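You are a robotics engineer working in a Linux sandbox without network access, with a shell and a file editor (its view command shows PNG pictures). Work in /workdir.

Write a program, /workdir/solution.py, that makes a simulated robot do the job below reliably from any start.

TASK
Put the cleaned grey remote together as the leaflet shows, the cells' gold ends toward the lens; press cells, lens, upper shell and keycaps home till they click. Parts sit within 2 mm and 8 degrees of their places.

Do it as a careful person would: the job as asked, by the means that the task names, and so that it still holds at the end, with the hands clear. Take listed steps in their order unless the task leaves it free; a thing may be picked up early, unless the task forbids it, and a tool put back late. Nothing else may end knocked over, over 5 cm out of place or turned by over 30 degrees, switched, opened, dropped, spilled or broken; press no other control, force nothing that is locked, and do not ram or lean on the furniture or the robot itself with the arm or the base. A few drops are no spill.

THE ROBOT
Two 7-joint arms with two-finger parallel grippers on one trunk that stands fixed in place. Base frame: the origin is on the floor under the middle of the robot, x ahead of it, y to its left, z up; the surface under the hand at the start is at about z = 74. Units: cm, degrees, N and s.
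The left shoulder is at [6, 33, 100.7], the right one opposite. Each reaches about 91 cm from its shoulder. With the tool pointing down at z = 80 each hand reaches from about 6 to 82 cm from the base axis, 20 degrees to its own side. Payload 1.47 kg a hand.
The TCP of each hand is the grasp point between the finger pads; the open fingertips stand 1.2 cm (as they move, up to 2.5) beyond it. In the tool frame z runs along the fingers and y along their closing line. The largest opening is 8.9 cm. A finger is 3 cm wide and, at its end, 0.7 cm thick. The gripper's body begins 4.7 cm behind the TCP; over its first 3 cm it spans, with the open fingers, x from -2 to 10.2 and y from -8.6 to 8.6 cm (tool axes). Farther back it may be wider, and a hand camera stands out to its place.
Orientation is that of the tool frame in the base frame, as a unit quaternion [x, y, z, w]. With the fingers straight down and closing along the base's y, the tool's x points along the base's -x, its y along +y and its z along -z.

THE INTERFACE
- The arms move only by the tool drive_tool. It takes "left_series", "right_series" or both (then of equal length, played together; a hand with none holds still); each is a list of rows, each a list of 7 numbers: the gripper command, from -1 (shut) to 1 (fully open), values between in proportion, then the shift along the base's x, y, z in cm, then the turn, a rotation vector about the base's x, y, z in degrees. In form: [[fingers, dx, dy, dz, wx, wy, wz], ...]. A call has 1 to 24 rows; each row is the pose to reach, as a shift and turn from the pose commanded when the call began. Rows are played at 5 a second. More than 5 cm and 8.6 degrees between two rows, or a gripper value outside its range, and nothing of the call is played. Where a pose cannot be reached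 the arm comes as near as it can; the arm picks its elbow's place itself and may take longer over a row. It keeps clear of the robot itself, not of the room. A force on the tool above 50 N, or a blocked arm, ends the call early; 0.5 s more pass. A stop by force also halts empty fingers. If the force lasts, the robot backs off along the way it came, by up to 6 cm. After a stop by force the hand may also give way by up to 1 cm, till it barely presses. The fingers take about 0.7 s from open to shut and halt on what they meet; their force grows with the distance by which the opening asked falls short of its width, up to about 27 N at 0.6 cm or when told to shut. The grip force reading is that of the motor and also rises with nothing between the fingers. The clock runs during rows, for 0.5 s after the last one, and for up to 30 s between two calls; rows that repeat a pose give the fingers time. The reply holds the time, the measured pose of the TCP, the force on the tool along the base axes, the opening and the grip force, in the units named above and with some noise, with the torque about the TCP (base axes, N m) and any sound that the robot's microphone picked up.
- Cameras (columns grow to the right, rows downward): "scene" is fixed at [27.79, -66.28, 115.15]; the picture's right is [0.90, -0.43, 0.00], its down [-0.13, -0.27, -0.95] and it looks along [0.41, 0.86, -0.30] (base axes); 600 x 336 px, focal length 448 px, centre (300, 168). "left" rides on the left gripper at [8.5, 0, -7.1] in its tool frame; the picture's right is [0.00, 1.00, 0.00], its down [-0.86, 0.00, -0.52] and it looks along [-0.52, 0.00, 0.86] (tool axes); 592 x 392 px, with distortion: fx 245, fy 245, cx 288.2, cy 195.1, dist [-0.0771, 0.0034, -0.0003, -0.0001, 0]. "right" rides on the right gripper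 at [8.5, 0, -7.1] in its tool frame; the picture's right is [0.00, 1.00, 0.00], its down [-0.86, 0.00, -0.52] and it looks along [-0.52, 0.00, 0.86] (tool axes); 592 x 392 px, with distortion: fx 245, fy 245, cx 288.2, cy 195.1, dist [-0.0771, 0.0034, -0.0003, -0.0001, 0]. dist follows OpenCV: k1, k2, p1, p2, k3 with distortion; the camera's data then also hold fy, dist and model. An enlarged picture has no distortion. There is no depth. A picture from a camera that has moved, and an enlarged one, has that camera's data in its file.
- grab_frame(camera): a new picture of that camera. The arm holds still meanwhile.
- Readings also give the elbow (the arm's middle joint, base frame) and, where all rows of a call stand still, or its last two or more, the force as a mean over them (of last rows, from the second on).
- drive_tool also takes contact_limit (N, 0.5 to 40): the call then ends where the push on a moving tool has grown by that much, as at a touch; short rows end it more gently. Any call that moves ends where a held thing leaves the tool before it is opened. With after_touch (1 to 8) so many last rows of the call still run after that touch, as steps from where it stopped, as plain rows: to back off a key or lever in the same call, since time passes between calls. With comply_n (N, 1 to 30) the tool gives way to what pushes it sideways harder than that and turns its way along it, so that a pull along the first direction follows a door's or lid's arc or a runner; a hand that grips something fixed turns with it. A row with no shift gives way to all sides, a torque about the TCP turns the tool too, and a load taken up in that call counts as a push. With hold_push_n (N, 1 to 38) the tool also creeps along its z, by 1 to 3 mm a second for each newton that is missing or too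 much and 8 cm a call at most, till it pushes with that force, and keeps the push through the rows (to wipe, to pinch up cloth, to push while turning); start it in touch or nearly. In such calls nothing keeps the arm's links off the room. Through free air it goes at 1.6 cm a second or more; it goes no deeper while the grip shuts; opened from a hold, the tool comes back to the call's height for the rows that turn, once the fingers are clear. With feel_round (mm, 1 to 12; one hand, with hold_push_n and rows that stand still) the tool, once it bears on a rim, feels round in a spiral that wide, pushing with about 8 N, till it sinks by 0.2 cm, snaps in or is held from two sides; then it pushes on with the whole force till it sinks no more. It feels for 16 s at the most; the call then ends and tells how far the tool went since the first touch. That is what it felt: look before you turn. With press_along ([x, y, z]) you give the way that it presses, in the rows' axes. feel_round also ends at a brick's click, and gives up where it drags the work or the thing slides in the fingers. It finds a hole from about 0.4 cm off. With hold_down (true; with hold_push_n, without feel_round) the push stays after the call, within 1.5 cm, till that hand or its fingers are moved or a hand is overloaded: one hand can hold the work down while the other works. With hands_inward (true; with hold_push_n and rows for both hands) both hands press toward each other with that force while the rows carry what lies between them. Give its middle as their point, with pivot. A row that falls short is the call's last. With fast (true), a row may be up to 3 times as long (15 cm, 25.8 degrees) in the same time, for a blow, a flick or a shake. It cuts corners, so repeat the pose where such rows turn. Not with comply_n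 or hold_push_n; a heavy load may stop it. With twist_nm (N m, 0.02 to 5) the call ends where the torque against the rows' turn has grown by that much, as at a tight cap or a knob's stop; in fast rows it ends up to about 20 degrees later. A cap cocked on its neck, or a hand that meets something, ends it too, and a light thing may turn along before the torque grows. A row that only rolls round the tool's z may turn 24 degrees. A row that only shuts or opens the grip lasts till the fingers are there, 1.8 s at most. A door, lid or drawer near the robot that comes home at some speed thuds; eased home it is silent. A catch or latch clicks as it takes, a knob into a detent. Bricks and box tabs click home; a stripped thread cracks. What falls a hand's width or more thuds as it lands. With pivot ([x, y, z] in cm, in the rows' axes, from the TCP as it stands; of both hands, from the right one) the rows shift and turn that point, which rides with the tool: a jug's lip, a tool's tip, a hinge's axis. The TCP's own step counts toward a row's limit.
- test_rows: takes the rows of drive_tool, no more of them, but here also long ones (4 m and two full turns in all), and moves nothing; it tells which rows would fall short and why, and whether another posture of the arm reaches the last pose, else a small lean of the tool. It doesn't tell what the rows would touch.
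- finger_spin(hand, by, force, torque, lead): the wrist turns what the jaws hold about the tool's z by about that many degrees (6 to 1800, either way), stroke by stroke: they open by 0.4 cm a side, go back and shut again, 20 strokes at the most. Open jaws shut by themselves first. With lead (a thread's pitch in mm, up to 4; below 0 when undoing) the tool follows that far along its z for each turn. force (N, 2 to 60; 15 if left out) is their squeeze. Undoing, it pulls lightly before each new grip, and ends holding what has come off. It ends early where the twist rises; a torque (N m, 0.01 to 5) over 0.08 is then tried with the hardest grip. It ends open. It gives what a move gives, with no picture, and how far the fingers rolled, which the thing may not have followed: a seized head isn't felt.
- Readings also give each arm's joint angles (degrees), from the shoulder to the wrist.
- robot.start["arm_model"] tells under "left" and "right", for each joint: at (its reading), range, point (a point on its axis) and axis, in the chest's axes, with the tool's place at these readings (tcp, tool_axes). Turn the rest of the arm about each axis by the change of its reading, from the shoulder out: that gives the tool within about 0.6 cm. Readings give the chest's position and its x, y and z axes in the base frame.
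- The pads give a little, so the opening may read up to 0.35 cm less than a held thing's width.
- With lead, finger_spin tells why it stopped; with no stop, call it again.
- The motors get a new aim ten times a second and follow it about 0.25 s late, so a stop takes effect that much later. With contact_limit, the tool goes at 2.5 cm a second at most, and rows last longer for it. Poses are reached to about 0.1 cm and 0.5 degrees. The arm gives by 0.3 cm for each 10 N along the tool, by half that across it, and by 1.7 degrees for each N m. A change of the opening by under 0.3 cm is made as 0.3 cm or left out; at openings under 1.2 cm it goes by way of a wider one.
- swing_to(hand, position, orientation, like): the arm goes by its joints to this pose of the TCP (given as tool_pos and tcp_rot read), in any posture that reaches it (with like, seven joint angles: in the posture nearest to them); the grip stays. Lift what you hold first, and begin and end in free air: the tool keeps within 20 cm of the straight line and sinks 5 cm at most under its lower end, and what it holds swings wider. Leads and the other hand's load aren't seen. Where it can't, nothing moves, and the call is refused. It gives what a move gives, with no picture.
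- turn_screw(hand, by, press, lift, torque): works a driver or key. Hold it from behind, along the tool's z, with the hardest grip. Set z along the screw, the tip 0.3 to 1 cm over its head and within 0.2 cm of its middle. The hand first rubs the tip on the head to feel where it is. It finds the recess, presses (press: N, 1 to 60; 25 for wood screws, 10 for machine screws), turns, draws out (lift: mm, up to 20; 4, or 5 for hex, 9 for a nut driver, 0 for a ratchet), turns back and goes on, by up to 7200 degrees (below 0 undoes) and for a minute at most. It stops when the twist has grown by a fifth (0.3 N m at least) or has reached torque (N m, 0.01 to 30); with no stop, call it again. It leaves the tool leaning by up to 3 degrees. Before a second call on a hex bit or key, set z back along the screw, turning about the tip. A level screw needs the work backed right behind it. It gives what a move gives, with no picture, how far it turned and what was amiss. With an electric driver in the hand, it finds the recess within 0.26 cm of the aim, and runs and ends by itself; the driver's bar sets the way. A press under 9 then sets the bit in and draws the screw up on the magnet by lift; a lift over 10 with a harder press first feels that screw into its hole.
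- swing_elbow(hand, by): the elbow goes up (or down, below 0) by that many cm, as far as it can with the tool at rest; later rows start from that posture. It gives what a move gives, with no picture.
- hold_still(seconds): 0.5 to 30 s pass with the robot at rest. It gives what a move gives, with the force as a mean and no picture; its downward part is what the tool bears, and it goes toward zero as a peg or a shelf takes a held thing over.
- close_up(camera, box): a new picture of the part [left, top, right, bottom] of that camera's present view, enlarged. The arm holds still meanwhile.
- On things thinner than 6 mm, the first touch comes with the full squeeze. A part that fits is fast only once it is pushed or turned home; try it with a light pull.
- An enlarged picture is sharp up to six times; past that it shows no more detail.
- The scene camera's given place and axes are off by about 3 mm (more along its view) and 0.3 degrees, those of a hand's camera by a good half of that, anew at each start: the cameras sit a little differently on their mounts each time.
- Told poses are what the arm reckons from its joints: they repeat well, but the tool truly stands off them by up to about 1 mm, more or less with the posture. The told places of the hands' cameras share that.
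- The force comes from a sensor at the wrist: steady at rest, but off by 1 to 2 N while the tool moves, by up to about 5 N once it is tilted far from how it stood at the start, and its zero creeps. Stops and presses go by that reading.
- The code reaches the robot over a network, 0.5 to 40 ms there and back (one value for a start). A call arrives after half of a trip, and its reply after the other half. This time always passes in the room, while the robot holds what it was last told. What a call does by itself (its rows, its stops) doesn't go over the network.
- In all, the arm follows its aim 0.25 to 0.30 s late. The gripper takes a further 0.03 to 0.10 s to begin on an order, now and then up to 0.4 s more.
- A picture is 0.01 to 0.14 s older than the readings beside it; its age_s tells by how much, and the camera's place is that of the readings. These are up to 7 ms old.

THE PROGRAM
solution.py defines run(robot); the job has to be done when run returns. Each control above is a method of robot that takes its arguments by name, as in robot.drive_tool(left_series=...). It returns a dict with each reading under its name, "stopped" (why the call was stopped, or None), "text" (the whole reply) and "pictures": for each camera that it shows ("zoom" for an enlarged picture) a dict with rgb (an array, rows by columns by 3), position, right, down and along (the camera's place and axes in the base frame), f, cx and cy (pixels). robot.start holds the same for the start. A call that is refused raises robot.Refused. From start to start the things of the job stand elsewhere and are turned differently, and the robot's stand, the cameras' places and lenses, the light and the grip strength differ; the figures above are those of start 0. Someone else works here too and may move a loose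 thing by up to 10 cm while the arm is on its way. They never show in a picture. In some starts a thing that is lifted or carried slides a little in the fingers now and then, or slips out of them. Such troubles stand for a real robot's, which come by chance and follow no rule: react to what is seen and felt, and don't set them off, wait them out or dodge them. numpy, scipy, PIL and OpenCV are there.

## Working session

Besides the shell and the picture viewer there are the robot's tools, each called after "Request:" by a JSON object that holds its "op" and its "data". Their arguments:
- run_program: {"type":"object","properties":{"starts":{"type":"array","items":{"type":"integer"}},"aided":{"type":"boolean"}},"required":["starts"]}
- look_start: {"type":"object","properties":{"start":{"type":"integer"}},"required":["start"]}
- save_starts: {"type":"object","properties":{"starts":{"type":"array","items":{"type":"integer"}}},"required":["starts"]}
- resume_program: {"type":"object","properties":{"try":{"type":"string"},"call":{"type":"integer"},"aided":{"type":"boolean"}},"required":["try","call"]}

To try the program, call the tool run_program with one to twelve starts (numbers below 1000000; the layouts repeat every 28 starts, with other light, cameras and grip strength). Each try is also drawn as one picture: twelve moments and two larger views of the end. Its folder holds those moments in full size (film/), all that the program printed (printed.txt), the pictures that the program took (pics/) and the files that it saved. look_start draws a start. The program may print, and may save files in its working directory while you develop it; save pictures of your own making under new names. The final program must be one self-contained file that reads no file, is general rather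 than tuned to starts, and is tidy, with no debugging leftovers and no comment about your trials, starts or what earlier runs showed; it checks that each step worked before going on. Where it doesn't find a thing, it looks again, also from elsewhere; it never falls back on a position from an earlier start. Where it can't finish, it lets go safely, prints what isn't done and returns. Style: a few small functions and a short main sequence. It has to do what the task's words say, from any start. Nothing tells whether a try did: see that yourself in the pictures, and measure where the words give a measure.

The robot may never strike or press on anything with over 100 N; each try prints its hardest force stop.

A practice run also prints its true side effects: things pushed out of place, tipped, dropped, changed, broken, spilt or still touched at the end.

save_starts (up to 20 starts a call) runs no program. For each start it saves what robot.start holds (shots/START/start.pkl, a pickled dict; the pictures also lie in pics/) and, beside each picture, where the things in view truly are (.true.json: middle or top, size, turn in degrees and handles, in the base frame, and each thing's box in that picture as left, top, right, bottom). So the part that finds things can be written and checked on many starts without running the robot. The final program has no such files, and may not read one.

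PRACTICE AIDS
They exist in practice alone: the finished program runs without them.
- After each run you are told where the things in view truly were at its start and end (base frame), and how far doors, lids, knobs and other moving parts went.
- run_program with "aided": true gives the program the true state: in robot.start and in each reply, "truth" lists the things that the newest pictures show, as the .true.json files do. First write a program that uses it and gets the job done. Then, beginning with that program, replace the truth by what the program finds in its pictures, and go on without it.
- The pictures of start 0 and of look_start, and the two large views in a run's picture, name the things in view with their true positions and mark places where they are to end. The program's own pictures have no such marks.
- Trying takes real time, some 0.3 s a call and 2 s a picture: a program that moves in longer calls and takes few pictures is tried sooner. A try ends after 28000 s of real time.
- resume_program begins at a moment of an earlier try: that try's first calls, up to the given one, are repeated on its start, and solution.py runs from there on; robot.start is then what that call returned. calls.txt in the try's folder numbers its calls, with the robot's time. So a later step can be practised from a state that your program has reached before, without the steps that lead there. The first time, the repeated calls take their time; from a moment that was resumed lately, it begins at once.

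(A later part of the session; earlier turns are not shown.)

```bash
cd /workdir && cat src/3_parts.py src/4_see.py
```

```text
# ---------------------------------------------------------------- the parts

class Shape:
    """A convex body about its middle, with x along it and z up.

    `foot` and `top` are its bevels, of which a fine one shows as a single line, and `turns` counts the ways
    round that it fits. `marks` are further outlines that show from above, `bands` those that run round it.
    """

    def __init__(self, size, radius=0, foot=0, top=0, turns=1, marks=(), bands=(), solid=True):
        self.size, self.radius, self.bevel = np.array(size, float), radius, foot
        self.turns = spin(Z, np.arange(turns) * 360 / turns)
        self.round, self.big = turns > 4, max(size) > 10
        length, width, height = size
        levels = [(foot, -height / 2), (0, foot - height / 2), (0, height / 2 - top), (top, height / 2)]
        self.points, drawn = (
            np.unique(np.vstack([ring(length - 2 * b, width - 2 * b, max(radius - b, 0), z) for b, z in some]).round(6), axis=0)
            for some in (levels, levels if top > 0.045 else levels[:2] + [(top / 2, (height - top) / 2)]))
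        hull = ConvexHull(drawn)
        normal = hull.equations[:, :3]
        lines = [(*drawn[np.delete(hull.simplices[i], k)], normal[i], normal[j])
                 for (i, k), j in np.ndenumerate(hull.neighbors)
                 if solid and i < j and angle(normal[i], normal[j]) > 1]
        marks, bands = ([(a, b) for loop in loops for a, b in zip(loop, np.roll(loop, 1, 0)) if norm(a - b) > 1e-4]
                        for loops in (marks, bands))
        lines += [(a, b, Z, Z) for a, b in marks] + [(a, b, *[unit(np.cross(a - b, Z))] * 2) for a, b in bands]
        step, rows = 0.04 + length / 150, []
        for a, b, left, right in lines:
            n = int(np.ceil(norm(b - a) / step))
            rows += [(a + (b - a) * (k + 0.5) / n, (b - a) / n / step, left, right) for k in range(n)]
        self.stations = np.array(rows)
        self.crease = abs(angle(self.stations[:, 2], self.stations[:, 3]) - 12) > 11.5

    def edges(self, view, frame):
        """Points on the lines that a view shows, and the lines' directions there."""
        point, along, left, right = self.stations.transpose(1, 0, 2)
        sight = put(inv(frame), [view.eye]) - point
        a, b = (sight * left).sum(1) > 0, (sight * right).sum(1) > 0
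        shown = (a != b) | (a & self.crease)
        return point[shown], along[shown]


class Tray(Shape):
    """Lines on blocks that hide one another."""

    def __init__(self, size, blocks, marks):
        super().__init__(size, marks=marks, solid=False)
        self.blocks, self.relief = blocks, Relief(blocks, 0)

    def edges(self, view, frame):
        point, along = self.stations[:, 0], self.stations[:, 1]
        sight = put(inv(frame), [view.eye]) - point
        way = point[:, None] + (sight / sight[:, 2:])[:, None] * np.arange(0.15, 1.8, 0.15)[:, None]
        shown = (way[..., 2] > self.relief.at(way)).all(1)
        return point[shown], along[shown]


def mirrored(*rows):
    """Level rectangles, given by length, width, height and middle, and their mirror images."""
    return [ring(length, width, 0, z, (x, side)) for length, width, z, x, y in rows for side in {y, -y}]


PINS = (6.6, 0), (-6.6, -1.2)
POCKETS = {6.9: (1.68, 1.68, 0.84), 3.2: (3.68, 1.59, 0.79), -0.9: (1.69, 1.69, 0.35),
           -3.7: (1.68, 1.68, 0.84), -6.5: (1.68, 1.68, 0.84)}

CELL = Shape((1.044, 1.044, 4.35), 0.522, 0.055, 0.05, turns=24, bands=[disc(1.044, 0.745)])
GOLD_END = 1.46 * Z
LENS = Shape((2, 0.8, 0.895), 0.1, 0.072, 0.03, turns=2)
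ROUND = Shape((1.6, 1.6, 1.3), 0.8, 0.1, 0.082, turns=24)
SQUARE = Shape((1.6, 1.6, 1.32), 0.3, 0.11, 0.044, turns=4)
LONG = Shape((3.6, 1.5, 1.31), 0.75, 0.105, 0.044, turns=2)
BOARD = Shape((15, 4.4, 0.2), 0.3, marks=[disc(0.54, 0.1, c) for c in PINS])
KEY_MAT = Shape((15, 4.4, 0.3), 0.3, marks=[disc(0.54, 0.15, c) for c in PINS])
UPPER = Shape((17.6, 5.8, 1.5), 0.9, marks=[ring(*POCKETS[x], 0.75, (x, y)) for x in POCKETS for y in (1.4, -1.4)])
WORK_MAT = Shape((62, 24, MAT - TABLE))

# The lower shell in its jig. Its frame has the origin on the work mat and x toward the lens.
SIDES = 1, -1
JIG = mirrored((11.9, 0.83, 0.78, 0, 3.35), (0.73, 3.2, 0.35, 9.2, 0), (0.73, 3.2, 0.72, -9.2, 0))
FLOOR = [ring(17.6, 5.8, 0.9, 0.3)]
WALLS = mirrored((17.4, 0.5, 1.2, 0, 2.65), (0.5, 1.8, 1.2, 8.55, 1.95), (0.5, 5.6, 1.2, -8.55, 0))
RIBS = mirrored((15.1, 0.165, 1.5, 0, 2.53), (0.22, 0.75, 1.5, 8.47, 1.5), (0.2, 3.83, 1.5, -8.47, 0))
CLIPS = mirrored(*((0.59, 0.23, 0.81, x, y) for x in (-1.42, -4.62) for y in (0.405, 1.795)),
                 *((0.175, 0.785, 1.17, x, 1.1) for x in (-0.65, -5.365)))
POSTS = [disc(0.49, 1.51, c) for c in ((2, 1.7), (2, -1.7), (-6.6, 1.4))] + [disc(0.9, 1.5, c) for c in PINS]
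LABELS = mirrored(*((length, width, 0.3, x, 1.1) for length, width, x in (
    (1.46, 1.04, -1.55), (2.91, 1.04, -3.735), (0.635, 0.15, -1.54), (0.15, 0.635, -1.54), (0.15, 0.645, -4.655))))
RIM = np.vstack([ring(17.6, 5.8, 0.9, 1.2), [(8.8, -1.035, 1.2), (8.3, -1.035, 1.2)],
                 ring(16.6, 4.8, 0.45, 1.2)[::-1], [(8.3, 1.035, 1.2), (8.8, 1.035, 1.2)]])
LOWER = Tray((17.6, 5.8, 2.4), JIG + FLOOR + WALLS + RIBS + CLIPS + POSTS + [disc(0.5, 2.1, c) for c in PINS],
             JIG + RIBS + CLIPS + POSTS + LABELS + [RIM] + [block * [1, 1, 0] for block in JIG + FLOOR])

# The leaflet's steps. `seat` is in the lower shell's frame. A part that clicks stands `proud` of it
# until it is pressed, and where the fingers have no room it may be let go from `drop` higher.
Part = namedtuple('Part', 'name shape colour seat proud drop')
STEPS = [Part('cell', CELL, 'gold', pose([-3.04, 1.08 * s, 0.825]) @ spin(Y, 90), 0.45, 0.05) for s in SIDES]
STEPS += [Part('lens', LENS, 'red', pose([8.44, 0, 0.75]) @ spin(Z, 90), 0.1, 0.68),
          Part('circuit board', BOARD, 'green', pose([0, 0, 1.6]), 0, 0.25),
          Part('key mat', KEY_MAT, 'cream', pose([0, 0, 1.85]), 0, 0.1),
          Part('upper shell', UPPER, 'grey', pose([0, 0, 1.95]), 0.1, 0)]
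STEPS += [Part(colour + ' keycap', shape, colour, pose([x, y, 2.95]), 0.1, 0) for colour, shape, x, y in (
    ('black', ROUND, 6.9, -1.4), ('red', ROUND, 6.9, 1.4), ('green', LONG, 3.2, -1.4), ('blue', LONG, 3.2, 1.4),
    ('yellow', SQUARE, -0.9, -1.4), ('orange', SQUARE, -0.9, 1.4), ('white', ROUND, -3.7, 1.4),
    ('white', ROUND, -3.7, -1.4), ('white', ROUND, -6.5, 1.4), ('white', ROUND, -6.5, -1.4))]


# ---------------------------------------------------------------- seeing

# Bounds on a pixel's share of red, its share of green, green less blue, and its brightness (the mat's: 1).
COLOURS = {
    'teal': ((0.0, 0.33), (0.325, 0.40), (-0.07, 0.07), (0.1, 9)),
    'wood': ((0.445, 0.58), (0.295, 0.35), (0.08, 0.19), (0.5, 9)),
    'blue': ((0.0, 0.36), (0.2, 0.36), (-1, -0.075), (0.1, 9)),
    'green': ((0.0, 0.42), (0.41, 1), (0.08, 1), (0.1, 9)),
    'red': ((0.40, 1), (0.0, 0.29), (-1, 0.12), (0.1, 9)),
    'orange': ((0.58, 1), (0.22, 0.315), (0.16, 1), (0.3, 9)),
    'yellow': ((0.44, 1), (0.368, 0.5), (0.24, 1), (0.3, 9)),
    'gold': ((0.44, 0.62), (0.325, 0.368), (0.185, 0.32), (0.4, 9)),
    'white': ((0.345, 0.445), (0.31, 0.355), (0, 0.115), (0.75, 9)),
    'cream': ((0.345, 0.445), (0.31, 0.365), (0.068, 0.125), (0.5, 9)),
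    'grey': ((0.345, 0.445), (0.31, 0.355), (0.015, 0.066), (0.75, 9)),
    'black': ((0.335, 0.49), (0.29, 0.37), (-0.03, 0.14), (0, 0.78))}
TEAL = np.array([0.275, 0.356, 0.369])
COMPASS = disc(2, 0)[:, :2].reshape(4, 9, 2)[:, :8].reshape(-1, 2).astype(np.float32)
RANDOM = np.random.default_rng(0)


class View:
    """An enlarged picture of a point, from a hand's camera."""

    def __init__(self, picture, arm, point):
        self.arm, self.tool, self.opening = arm, arm.tool, arm.opening
        self.offset = np.zeros(3)
        self.axes = np.array([picture['right'], picture['down'], picture['along']]).T
        self.f, self.centre = picture['f'], np.array([picture['cx'], picture['cy']])
        sight = (point - self.eye) @ self.axes
        self.scale = self.f / sight[2]      # pixels to the cm
        self.aim = unit(np.array([np.cross(Y, sight), np.cross(sight, np.cross(Y, sight)), sight])).T
        self.rgb = cv2.GaussianBlur(picture['rgb'].astype(np.float32), (0, 0), 0.7)
        self.grain = 0.3 + np.median(norm(self.rgb[2:] - self.rgb[:-2], axis=2))
        self.clear = np.zeros(self.rgb.shape[:2], np.uint8)
        self.clear[3:-3, 3:-3] = 1

    @property
    def eye(self):
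        return put(self.tool, [self.arm.camera])[0] + self.offset

    def project(self, points):
        q = (points - self.eye) @ self.axes
        return q[..., :2] / np.maximum(q[..., 2:], 0.5) * self.f + self.centre

    def ray(self, uv):
        return unit(np.insert((np.array(uv, float) - self.centre) / self.f, 2, 1, -1) @ self.axes.T)

    def on_level(self, uv, z):
        ray = self.ray(uv)
        return self.eye + ray * (z - self.eye[2]) / np.minimum(ray[..., 2:], -0.1)

    def from_hand(self):
        """The same view in the tool's frame."""
        view = copy(self)
        view.axes, view.tool = self.tool[:3, :3].T @ self.axes, np.eye(4)
        return view

    def shifted(self, by):
        """The same view with the camera moved across and along its line of sight."""
        view = copy(self)
        view.offset = self.axes @ self.aim @ by
        return view

    def without(self, blocks=()):
        """The same view with what the fingers and these convex bodies hide left out."""
        view, cover = copy(self), np.zeros_like(self.clear)
        for block in [*blocks, *(put(self.tool, b) for b in finger_blocks(self.opening))]:
            fill(cover, self.project(block), 1)
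        view.clear = self.clear & (1 - cv2.dilate(cover, np.ones((7, 7))))
        return view

    def mask(self, colour):
        rgb = cv2.GaussianBlur(self.rgb, (0, 0), 0.8) * self.arm.gain + 1e-3
        bright = rgb.sum(2)
        r, g, b = rgb.transpose(2, 0, 1) / bright
        within = [(low < v) & (v < high) for v, (low, high) in zip((r, g, g - b, bright), COLOURS[colour])]
        return np.all(within, 0) & (self.clear > 0)


def across(view, edges, frame, reach):
    """Looks across a model's lines in a picture. Per point: how a step of the frame and a shift of the camera
    move it across its line, the length that it stands for, and the contrast at each half pixel up to `reach`."""
    points, along = edges(view, frame)
    points, along = put(frame, points), along @ frame[:3, :3].T
    pixel = np.clip(view.project(points), 0, np.array(view.clear.shape[::-1]) - 1).astype(int)
    shown = view.clear[pixel[:, 1], pixel[:, 0]] > 0
    length = norm(np.cross(along, unit(points - view.eye)), axis=1) * shown
    shown[0] = True
    points, along, uv = points[shown], along[shown], view.project(points[shown])
    tangent = unit(view.project(points + 0.01 * along) - uv)
    normal = tangent[:, ::-1] * [1, -1]
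    line = uv[:, None] + np.arange(-reach - 1.5, reach + 1.6, 0.5)[:, None] * normal[:, None]
    profile = sum(cv2.remap(view.rgb, (line + t * tangent[:, None]).astype(np.float32), None, cv2.INTER_LINEAR,
                            borderMode=cv2.BORDER_REPLICATE) for t in np.arange(-4.5, 5, 1.5)) / 7
    gradient = np.stack([((view.project(points + 0.001 * a) - uv) * normal).sum(1) / 0.001 for a in (X, Y, Z)], 1)
    return (np.c_[gradient, np.cross(points - frame[:3, 3], gradient), -gradient @ view.axes @ view.aim], length[shown],
            norm(profile[:, 4:] - profile[:, :-4], axis=2) / view.grain)


def peaks(contrast):
    before, here, after = contrast[:, :-2], contrast[:, 1:-1], contrast[:, 2:]
    return np.where((here >= before) & (here > after), here ** 2 / (here ** 2 + 9), 0)


def vote(view, edges, frame, reach):
    """The camera's sideways shift, up to `reach` cm, that brings most of a model's lines onto edges."""
    pixels = np.ceil(reach * view.scale)
    gradient, length, contrast = across(view, edges, frame, pixels)
    merit = np.pad(gaussian_filter1d(peaks(contrast), 3) * length[:, None], [(0, 0), (1, 1)])
    shifts = lattice(*[np.linspace(-reach, reach, 25)] * 2, [0])
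    at = np.clip(2 * (shifts @ gradient[:, 6:].T + pixels) + 1.5, 0, merit.shape[1] - 1).astype(int)
    votes = merit[np.arange(len(merit)), at].sum(1) * (1 - 0.2 * (shifts ** 2).sum(1) / reach ** 2)
    return shifts[votes.argmax()]


def match(view, edges, frame, reach):
    """Per point of a model's lines: its gradient, the way to the nearest edge, that edge's strength, and its length."""
    gradient, length, contrast = across(view, edges, frame, reach)
    s = np.arange(-reach, reach + 0.1, 0.5)
    merit = peaks(contrast) * np.exp(-1.5 * (s / reach) ** 2)
    rows, best = np.arange(len(merit)), merit.argmax(1)
    before, here, after = (contrast[rows, best + k] for k in range(3))
    offset = s[best] + np.clip(0.25 * (before - after) / np.minimum(before - 2 * here + after, -1e-6), -0.5, 0.5)
    return np.c_[gradient, offset, (merit[rows, best] > 0) * (1 - 1 / (1 + (here / 1.5) ** 4)), length]


Fit = namedtuple('Fit', 'pose share evidence shifts')
FLAT, FREE = [0.2, 0.2, 0.005, 0.02, 0.02, 5], [0.2, 0.2, 0.2, 8, 8, 8]       # spreads for `fit`


def fit(views, edges, guess, spread, reaches=(0.25,), depth=0.1):
    """Draws a model's lines onto the edges in the views, from up to `reach` cm away.

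    `spread` tells how far the pose is likely to be from the guess (three shifts, three turns), and `depth`
    how far a camera is off along its line of sight. Several views may also be a little off sideways.
    """
    frame, n = guess, len(views)
    prior = np.r_[spread[:3], np.radians(spread[3:]), ([0.05 if n > 1 else 1e-4] * 2 + [depth]) * n] ** -2.0
    for reach in reaches:
        shifts = np.array([vote(view, edges, frame, reach) for view in views])
        for share in (0.6, 0.45, 0.3, 0.15, 0, 0):
            pixels = [max(3, round(reach * share * view.scale)) for view in views]
            found = [match(view.shifted(s), edges, frame, r) for view, s, r in zip(views, shifts, pixels)]
            offset, strength, length = np.vstack(found)[:, 9:].T
            gradient = np.c_[np.vstack(found)[:, :6], block_diag(*[f[:, 6:9] for f in found])]
            soft, step = np.repeat(pixels, [len(f) for f in found]) / 3, np.zeros(6 + 3 * n)
            for k in (2, 1.3, 1):
                weight = 0.2 * strength * length / (1 + ((offset - gradient @ step) / (k * soft)) ** 2) ** 2
                step = np.linalg.solve(gradient.T * weight @ gradient + np.diag(prior), gradient.T @ (weight * offset)
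                                       + prior * np.r_[between(frame, guess), -shifts.ravel()])
            frame, shifts = moved(frame, step[:6]), shifts + step[6:].reshape(n, 3)
    seen = strength * np.exp(-((offset - gradient @ step) / 1.2) ** 2)
    return Fit(frame, seen @ length / (length.sum() + 10), (seen - 0.5) @ length - prior[6:] @ shifts.ravel() ** 2 / 2, shifts)


def overlap(view, sums, points, frames):
    """Sums a picture over the outline of a convex body in many poses; `sums` run along its rows."""
    uv = view.project(put(frames, points)).astype(np.float32)
    corner = np.take_along_axis(uv, (COMPASS @ uv.transpose(0, 2, 1)).argmax(2)[..., None], 1)
    side = np.roll(corner, -1, 1) - corner
    top, height = corner[..., 1].min(1), np.ptp(corner[..., 1], axis=1)
    y = top[:, None] + height[:, None] * np.linspace(0.025, 0.975, 20, dtype=np.float32)
    down, up = side[..., 1] > 0.01, side[..., 1] < -0.01
    x = corner[..., :1] + (y[:, None] - corner[..., 1:]) * (side[..., 0] / np.where(down | up, side[..., 1], 1))[..., None]
    ends = np.where(down[..., None], x, 1e4).min(1), np.where(up[..., None], x, -1e4).max(1)
    right, left = (cv2.remap(sums, e, y, cv2.INTER_LINEAR, borderMode=cv2.BORDER_REPLICATE) for e in ends)
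    return (right - left).mean(1) * height


def evolve(score, frames, spread):
    """Breeds the best-scoring pose from a crowd of them."""
    for size in np.geomspace(1, 0.07, 12):
        frames = np.repeat(frames[np.argsort(-score(frames))[:15]], 10, 0)
        steps = RANDOM.normal(size=(len(frames), 6)) * size * spread
        steps *= RANDOM.random(steps.shape) < 0.6
        steps[::10] = 0
        frames = moved(frames, steps)
    return frames[score(frames).argmax()]


def patches(view, colour, z):
    """Outline and area of each patch of a colour, as seen on the level z."""
    mask = cv2.morphologyEx(view.mask(colour).astype(np.uint8), cv2.MORPH_OPEN, np.ones((5, 5)))
    for contour in cv2.findContours(mask, cv2.RETR_CCOMP, cv2.CHAIN_APPROX_NONE)[0]:
        if cv2.contourArea(contour, True) < 0:
            outline = view.on_level(contour[:, 0], z)
            yield outline, cv2.contourArea(outline[:, :2].astype(np.float32))


def rectangle(points, z):
    """Pose of the smallest rectangle round some points, with x along it."""
    centre, (a, b), turn = cv2.minAreaRect(points[:, :2].astype(np.float32))
    return pose([*centre, z]) @ spin(Z, turn + 90 * (b > a))


def regions(views):
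    """The work mat's outline, and for every big thing its outline and the area of each colour on it."""
    corner, step = np.array([35, -50]), 0.15
    y, x = np.mgrid[:730, :440] * step
    ground = np.dstack([x + corner[0], y + corner[1], 0 * x + MAT + 0.3])
    seen = {colour: np.zeros(x.shape, np.uint8) for colour in ('any', 'teal', 'wood', 'green', 'cream', 'grey')}
    for view in views:
        uv = view.project(ground).astype(np.float32)
        for colour, layer in seen.items():
            layer |= cv2.remap(view.clear if colour == 'any' else np.uint8(view.mask(colour)), uv, None, cv2.INTER_NEAREST)
    solid = cv2.morphologyEx(seen['any'] & (1 - (seen['teal'] | seen['wood'])), cv2.MORPH_OPEN, np.ones((3, 3)))
    for contour in cv2.findContours(solid, cv2.RETR_EXTERNAL, cv2.CHAIN_APPROX_SIMPLE)[0]:
        cv2.drawContours(solid, [contour], 0, 1, -1)
    solid = cv2.morphologyEx(solid, cv2.MORPH_OPEN, cv2.getStructuringElement(cv2.MORPH_ELLIPSE, (17, 17)))
    count, labels = cv2.connectedComponents(solid)
    mat = cv2.morphologyEx(seen['teal'], cv2.MORPH_OPEN, np.ones((19, 19)))
    return ground[mat > 0], [(ground[labels == k], {c: seen[c][labels == k].sum() * step ** 2 for c in seen}) for k in range(1, count)]


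def middle(views, colour, near):
    """Where the lines of sight through the nearest patch of a colour meet."""
    a, b = np.diag([1e-4, 1e-4, 0.01]), np.array([1e-4, 1e-4, 0.01]) * near
    for view in views:
        centres = [outline.mean(0) for outline, area in patches(view, colour, near[2]) if 0.25 < area < 15]
        if centres:
            ray = unit(min(centres, key=lambda c: norm(c - near)) - view.eye)
            a, b = a + np.eye(3) - np.outer(ray, ray), b + view.eye - ray * (ray @ view.eye)
    return np.linalg.solve(a, b)


def colour_score(shape, colour, views, near):
    """A function that tells how well poses of a part cover its colours in the views, in square cm."""
    paint = [(colour, shape.points)]
    if shape is CELL:
        paint = [('gold', np.maximum(shape.points, [-9, -9, 0.75])), ('black', np.minimum(shape.points, [9, 9, 0.75]))]
    layers = [(view, np.cumsum(view.mask(c) - 0.3 * view.clear, 1, np.float32), points,
               (norm(view.eye - near) / view.f) ** 2 / len(views)) for view in views for c, points in paint]
    return lambda frames: sum(scale * overlap(view, sums, points, frames) for view, sums, points, scale in layers)


def flatten(shape, frame):
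    """The nearest pose in which a part lies flat on the table, the work mat or, if it is a plate, its supports."""
    up = frame[2, :3]
    faces = np.array([unit(up * [1, 1, 0]), Z] if shape.round else [X, Y, Z])
    face = frame[:3, :3] @ faces[abs(faces @ up).argmax()]
    frame = moved(frame, np.r_[0, 0, 0, unit(np.cross(face * face[2], Z)) * np.arccos(min(1, abs(face[2])))])
    bottom = put(frame, shape.points)[:, 2].min() + shape.size[2] / 2 * (shape is LOWER)
    rises = np.array([TABLE, MAT, MAT + SUPPORT * (shape in (BOARD, KEY_MAT))]) - bottom
    return pose(min(rises, key=abs) * Z) @ frame


def locate_big(shape, colour, views, guess):
    """Fits for a big part either way round, near a guess or else wherever its colour shows."""
    def both_ways(frame):
        fits = [fit(views, shape.edges, frame @ spin(Z, turn), [0.4] * 3 + [3] * 3, (0.45, 0.2)) for turn in (0, 180)]
        return sorted(fits, key=lambda result: -result.evidence)

    options = [both_ways(guess)]
    if options[0][0].share < 0.65 and shape is not LOWER:
        score, spread = colour_score(shape, colour, views, guess[:3, 3]), np.array([1, 1, 0.5, 0.2, 0.1, 0.1])
        start = pose([*guess[:2, 3], MAT + 1.2], guess[:3, :3])
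        options += [both_ways(evolve(score, moved(start, 3 * spread * RANDOM.normal(size=(500, 6))), spread)) for _ in range(4)]
    return both_ways(max(options, key=lambda fits: fits[0].evidence)[0].pose)


def locate(shape, colour, views, near, guess=None):
    """Fits for the ways that a small part may lie, the likeliest first."""
    centre, score = middle(views, colour, near), colour_score(shape, colour, views, near)

    def judge(guess, flat, reaches):
        result = fit(views, shape.edges, *((flatten(shape, guess), FLAT) if flat else (guess, FREE)), reaches)
        odds = 15 * score(result.pose[None])[0] + 7 * flat + 3 * (result.pose[2, 2] > 0.9)
        return result._replace(evidence=result.evidence + len(views) * odds), flat

    rough = [] if guess is None else [judge(guess, False, (0.6, 0.25))]
    for attitude, flat in product((np.eye(4), spin(X, 90), spin(Y, 90)), (True, False)):
        spread = np.array([0.2, 0.2, 0.2, 0 if flat else 0.3, 0 if flat else 0.3, 0.2])
        frames = pose(centre) @ spin(Z, RANDOM.uniform(0, 360, 200)) @ attitude @ pose(-GOLD_END * (shape is CELL))
        frame = evolve(score, moved(frames, RANDOM.normal(size=(200, 6)) * spread), spread)
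        rough.append(judge(frame, flat, (0.6, 0.25)))
    rough.sort(key=lambda pair: -pair[0].evidence)
    rolls = pose(GOLD_END) @ spin(X, [0, 180]) @ pose(-GOLD_END) if shape is CELL else spin(X, range(0, 360, 90 if shape is LENS else 180))
    fine = [judge(result.pose @ roll, flat, (0.25, 0.15)) for result, flat in rough[:3] for roll in rolls]
    return sorted((result for result, _ in rough + fine), key=lambda result: -result.evidence)


def at_rest(views, shape, frame):
    """A fitted pose, made quite flat where it nearly is."""
    flat = flatten(shape, frame)
    step = between(frame, flat)
    if not -0.25 - 0.1 * shape.big < step[2] < 0.35 or norm(step[3:]) * shape.size.max() > 0.15 + 0.3 * shape.big:
        return frame
    return fit(views, shape.edges, flat, FLAT, (0.2,)).pose
```

```bash
cd /workdir && cat src/5_plan.py
```

```text
# ---------------------------------------------------------------- planning

HOVER = 3.5         # height of a hand over its goal before it goes down
DETOUR = 11         # cost above which a part is rather laid down and gripped anew


def hand_points(arm):
    """Points on the hand and on what it holds."""
    held = put(inv(arm.load.grip), arm.load.thing.shape.points[::3]) if arm.load else np.zeros((0, 3))
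    return np.vstack([BODY, finger_points(arm.opening, 0)[::3], held])


def travel(arm, goal, relief):
    """Swings the hand to a pose, by way of higher ones where it would come near something."""
    best = None
    for lift in (0, 3, 7, 12, 18):
        ends = np.array([pose(unit(SHOULDER[arm.side] + 40 * Z - t[:3, 3]) * lift) @ t for t in (arm.tool, goal)])
        q, strain = postures(arm.side, ends)
        if not lift:
            q[0], strain[0] = arm.joints, 0
        if np.isfinite(strain).all():
            gaps = relief.gap(tool_at(arm.side, np.linspace(q[0], q[1], 30)), hand_points(arm))
            room = min(0, gaps.min() - min(1.3, gaps[0] - 0.25, gaps[-1] - 0.25))
            if best is None or room > best[0]:
                best = room, lift, ends, q[1]
    if best is None or best[0] < -0.6:
        raise Trouble(f'no clear way for the {arm.side} arm')
    _, lift, ends, joints = best
    if lift:
        arm.line(ends[0])
    arm.swing(ends[1], joints)
    if lift:
        arm.line(goal)


def viewpoint(arm, point, distance, slant, earlier, relief):
    """Cost and tool pose of a slanting look at a point, from another side than the earlier views."""
    bearing, tilt, yaw, back, aside = RANDOM.uniform([0, 0, 0, -2, -35], [360, 45, 360, 22, 35], (3000, 5)).T
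    frames = spin(Z, bearing) @ spin(Y, tilt) @ spin(Z, yaw) @ DOWN
    sight = (frames @ spin(Y, -back) @ spin(X, aside))[:, :3, 2]
    tools = pose(point - distance * sight) @ frames @ pose(-CAMERA)
    q, cost = postures(arm.side, tools)
    cost += abs(q - arm.joints).max(1) / 120 + abs(angle(sight, -Z) - slant) / 8
    for view in earlier:
        cost += np.maximum(0, 1.6 * slant - angle(sight, point - view.eye)) / 12
    line = point - sight[:, None] * np.linspace(1.5, distance, 20)[:, None]
    cost += 3 * np.clip(0.7 - (line[..., 2] - relief.at(line)).min(1), 0, 2)
    cost[relief.gap(tools, hand_points(arm)) < 1.6] = np.inf
    return cost.min(), tools[cost.argmin()]


def grips(shape):
    """For each way to shut the fingers on a part: its width there, tool poses in its frame and their costs."""
    facings = spin(X, [0, 90, -90]).tolist() + [spin(Z, 90)] * int(shape.size[0] > shape.size[1])
    if shape.big:       # a thin plate that leans on something can only be gripped askew
        skews = (0, -12, 12, -24, 24) if shape.size[2] < 0.5 else (0,)
        facings = [spin(Z, turn) @ spin(X, skew) for turn in (0, 180) for skew in skews]
    for facing in np.array(facings):
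        across = shape.points @ facing[:3, 1]
        width, face = 2 * across.max(), shape.points[across > across.max() - 0.002]
        touch = lattice(*np.linspace(face.min(0), face.max(0), 5).T)
        deeper = abs(touch.mean(0) @ facing[:3, 2]) * shape.big
        rolls = [0] if shape.round and abs(facing[2, 1]) > 0.9 else np.arange(0, 360, 7.5)
        asides = [0, -0.6, 0.6, -1.0, 1.0, -1.2] if not shape.big else [0, -1.5, 1.5, -3, 3]
        roll, aside, beyond = lattice(rolls, asides, np.arange(-0.3, 0.46, 0.075)).T
        tools = facing @ spin(Y, roll) @ pose(np.c_[-aside, 0 * roll, beyond + deeper - tip(width)])
        pads = np.array([put(inv(tools), touch * (s if shape.big else 1)) for s in SIDES])
        bite = np.minimum(1.4 - abs(pads[..., 0]), tip(width) - 0.1 - pads[..., 2]).max(2).min(0)
        if shape.big:
            bite = np.minimum(beyond + np.ptp(face[:, 2]) / 2 - 0.1, 1) * (abs(roll - 180) < 40)
        cost = 12 * np.maximum(0, 0.55 - bite) ** 2 + 0.5 * abs(aside) - 0.5 * np.minimum(bite, 1) + 3 * deeper
        yield width, tools[bite > 0.05], cost[bite > 0.05]


def reach(frames, holds, fingers, relief, drop, whim):
    """Per arm and grip: the least cost among a part's like poses, and the tool pose that has it."""
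    tools = frames[:, None] @ holds
    tilt = angle(tools[..., :3, 2], -Z)
    gap = np.full(tilt.shape, -np.inf)
    gap[tilt < 55] = relief.gap(tools[tilt < 55], fingers)
    free = gap >= -drop
    free[free] = relief.gap(tools[free], BODY) > 0.7
    tight = np.clip(np.minimum(gap[free], 0) - relief.gap(tools[free], fingers + 0.18 * np.sign(fingers) * [1, 1, 0]), 0, 0.5)
    costs = tilt[free] / 30 + 4 * np.maximum(0, 0.25 - gap[free]) + 3 * tight
    costs += ((tools[free] - frames[0])[:, :3, 1:] * whim * RANDOM.normal(size=(3, 3))).sum((1, 2))
    options = {}
    for side in SHOULDER:
        cost = np.full(tilt.shape, np.inf)
        cost[free] = costs + np.maximum(postures(side, tools[free])[1], postures(side, pose(HOVER * Z) @ tools[free])[1])
        best = cost.argmin(0), np.arange(len(holds))
        options[side] = cost[best], tools[best]
    return options


def landing(part, frames):
    """How many tippings from upright a part will lie when let go in these poses, and how near it is to falling otherwise."""
    half, up = part.shape.size / 2, np.vstack([part.seat[2, :3], frames[:, 2, :3]])
    if part.shape.round:
        up = np.c_[norm(up[:, :2], axis=1), 0 * up[:, 0], up[:, 2]]
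    face = np.eye(3)[(abs(up) / half).argmax(1)] * np.sign(up)
    lean = (abs(up) * (face == 0) / (half - part.shape.bevel)).max(1) / (up * face / half).sum(1)
    return 1 - face[1:] @ face[0], lean[1:]


def free_spots(part, relief):
    """Places with level ground all round."""
    spots = lattice(np.arange(40, 73, 3), np.arange(-39, 40, 3), [0])
    around = lattice(*[np.arange(-4.5, 5, 0.75) * (2.2 if part.shape.big else 1)] * 2, [0])
    heights = relief.at(spots[:, None] + around)
    spots[:, 2] = heights.max(1)
    return spots[(np.ptp(heights, axis=1) < 0.02) & (spots[:, 2] < MAT + 0.02)]


def laying(side, part, width, holds, costs, relief, near, seat):
    """The best way to lay a part down, as near upright as may be: its cost, the grip's index and the tool pose."""
    spots, fingers, best = free_spots(part, relief), finger_points(width, 0.3), (np.inf, 0, None)
    far = min(SHOULDER.values(), key=lambda s: norm(s - seat))
    spot_cost = norm(spots - near, axis=1) / 40 + np.maximum(0, norm((spots - far)[:, :2], axis=1) - 60) / 3
    spot_cost += 0.3 * RANDOM.random(len(spots))
    spot, yaw = lattice(range(len(spots)), [0, -25, 25, -60, 60]).reshape(-1, 2).T
    spot = spot.astype(int)
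    for tilt in np.r_[-15:46:7.5, 50:66:3]:
        tool = spin(Y, -tilt) @ DOWN
        frames = tool @ inv(holds)
        tippings, lean = landing(part, frames)
        low = put(frames, part.shape.points)[..., 2].min(1)
        fall = np.maximum(0, low - put(tool, fingers)[:, 2].min() + 0.06)
        cost = costs + 10 * tippings + 8 * fall + 2 * lean + 25 * np.maximum(0, lean - 0.55) + 20 * (fall > 0.3)
        i = cost.argmin()
        if cost[i] < best[0] and len(spots):
            centred = pose([*-frames[i, :2, 3], fall[i] - low[i]]) @ tool
            tools = pose(spots[spot]) @ spin(Z, heading(side, spots[spot]) + yaw) @ centred
            strain = np.maximum(postures(side, tools)[1], postures(side, pose(HOVER * Z) @ tools)[1])
            total = cost[i] + strain + spot_cost[spot] + np.where(relief.gap(tools, BODY) > 0.5, 0, np.inf)
            best = min(best, (total.min(), i, tools[total.argmin()]), key=lambda b: b[0])
    return best


Move = namedtuple('Move', 'cost side thing width slack grip pick place direct')


def plan(part, thing, seat, relief, busy, whim, slack=0.3):
    """How to take a part straight to its seat, or else to a place from where that is easier.

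    `busy` is the arm at work, `whim` how far the choice is left to chance, and `slack` the room
    between each open finger and the part.
    """
    shape, frame, picks, moves = part.shape, thing.pose, [], []
    for width, holds, costs in grips(shape):
        costs = costs + whim * RANDOM.random(len(costs))
        take = reach(frame @ shape.turns, holds, finger_points(width, slack), relief, -0.03)
        give = reach(pose(part.proud * Z) @ seat @ shape.turns, holds, finger_points(width, 0), relief, part.drop + 1e-3)
        lengthwise = part.drop and abs(part.seat[0] @ holds[0, :, 1]) > 0.9      # no room for that in the lower shell
        for side in SHOULDER:
            cost = costs + take[side][0] + 0.7 * (side != busy)
            free = np.isfinite(cost)
            picks.append((side, width, holds[free], cost[free], take[side][1][free]))
            cost = cost + give[side][0] + (np.inf if lengthwise else 0)
            i = cost.argmin()
            moves.append(Move(cost[i], side, thing, width, slack, holds[i], take[side][1][i], give[side][1][i], True))
    if min(move.cost for move in moves) > DETOUR:
        for side, width, holds, costs, tools in (pick for pick in picks if len(pick[2])):
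            cost, i, place = laying(side, part, width, holds, costs, relief, frame[:3, 3], seat[:3, 3])
            moves.append(Move(cost + DETOUR, side, thing, width, slack, holds[i], tools[i], place, False))
    move = min(moves, key=lambda m: m.cost)
    if np.isfinite(move.cost):
        return move
    if slack > 0.2:
        return plan(part, thing, seat, relief, busy, whim, 0.1)
    raise Trouble('there is no room to take hold')


def pressing(side, point, facing, relief):
    """Cost and tool pose that put the shut fingertips on a point."""
    options = [(0, x) for x in (0, -0.6, 0.6, -1, 1)] + [(t, -1.4 * np.sign(t)) for t in (-20, -10, 10, 20, 30)]
    yaw, tilt, aside = np.array([(yaw, *option) for yaw in range(0, 360, 45) for option in options]).T
    tools = pose(point, facing) @ spin(Z, yaw) @ spin(Y, -tilt) @ DOWN @ pose(np.c_[-aside, 0 * yaw, 0 * yaw - tip(0)])
    cost = postures(side, tools)[1] + abs(tilt) / 20 + abs(aside) / 2 + (yaw % 90) / 30
    cost += 10 * np.clip(0.2 - relief.gap(tools, finger_points(0, 0.1)), 0, None)
    return cost + np.where(relief.gap(tools, BODY) > 0.7, 0, np.inf), tools
```

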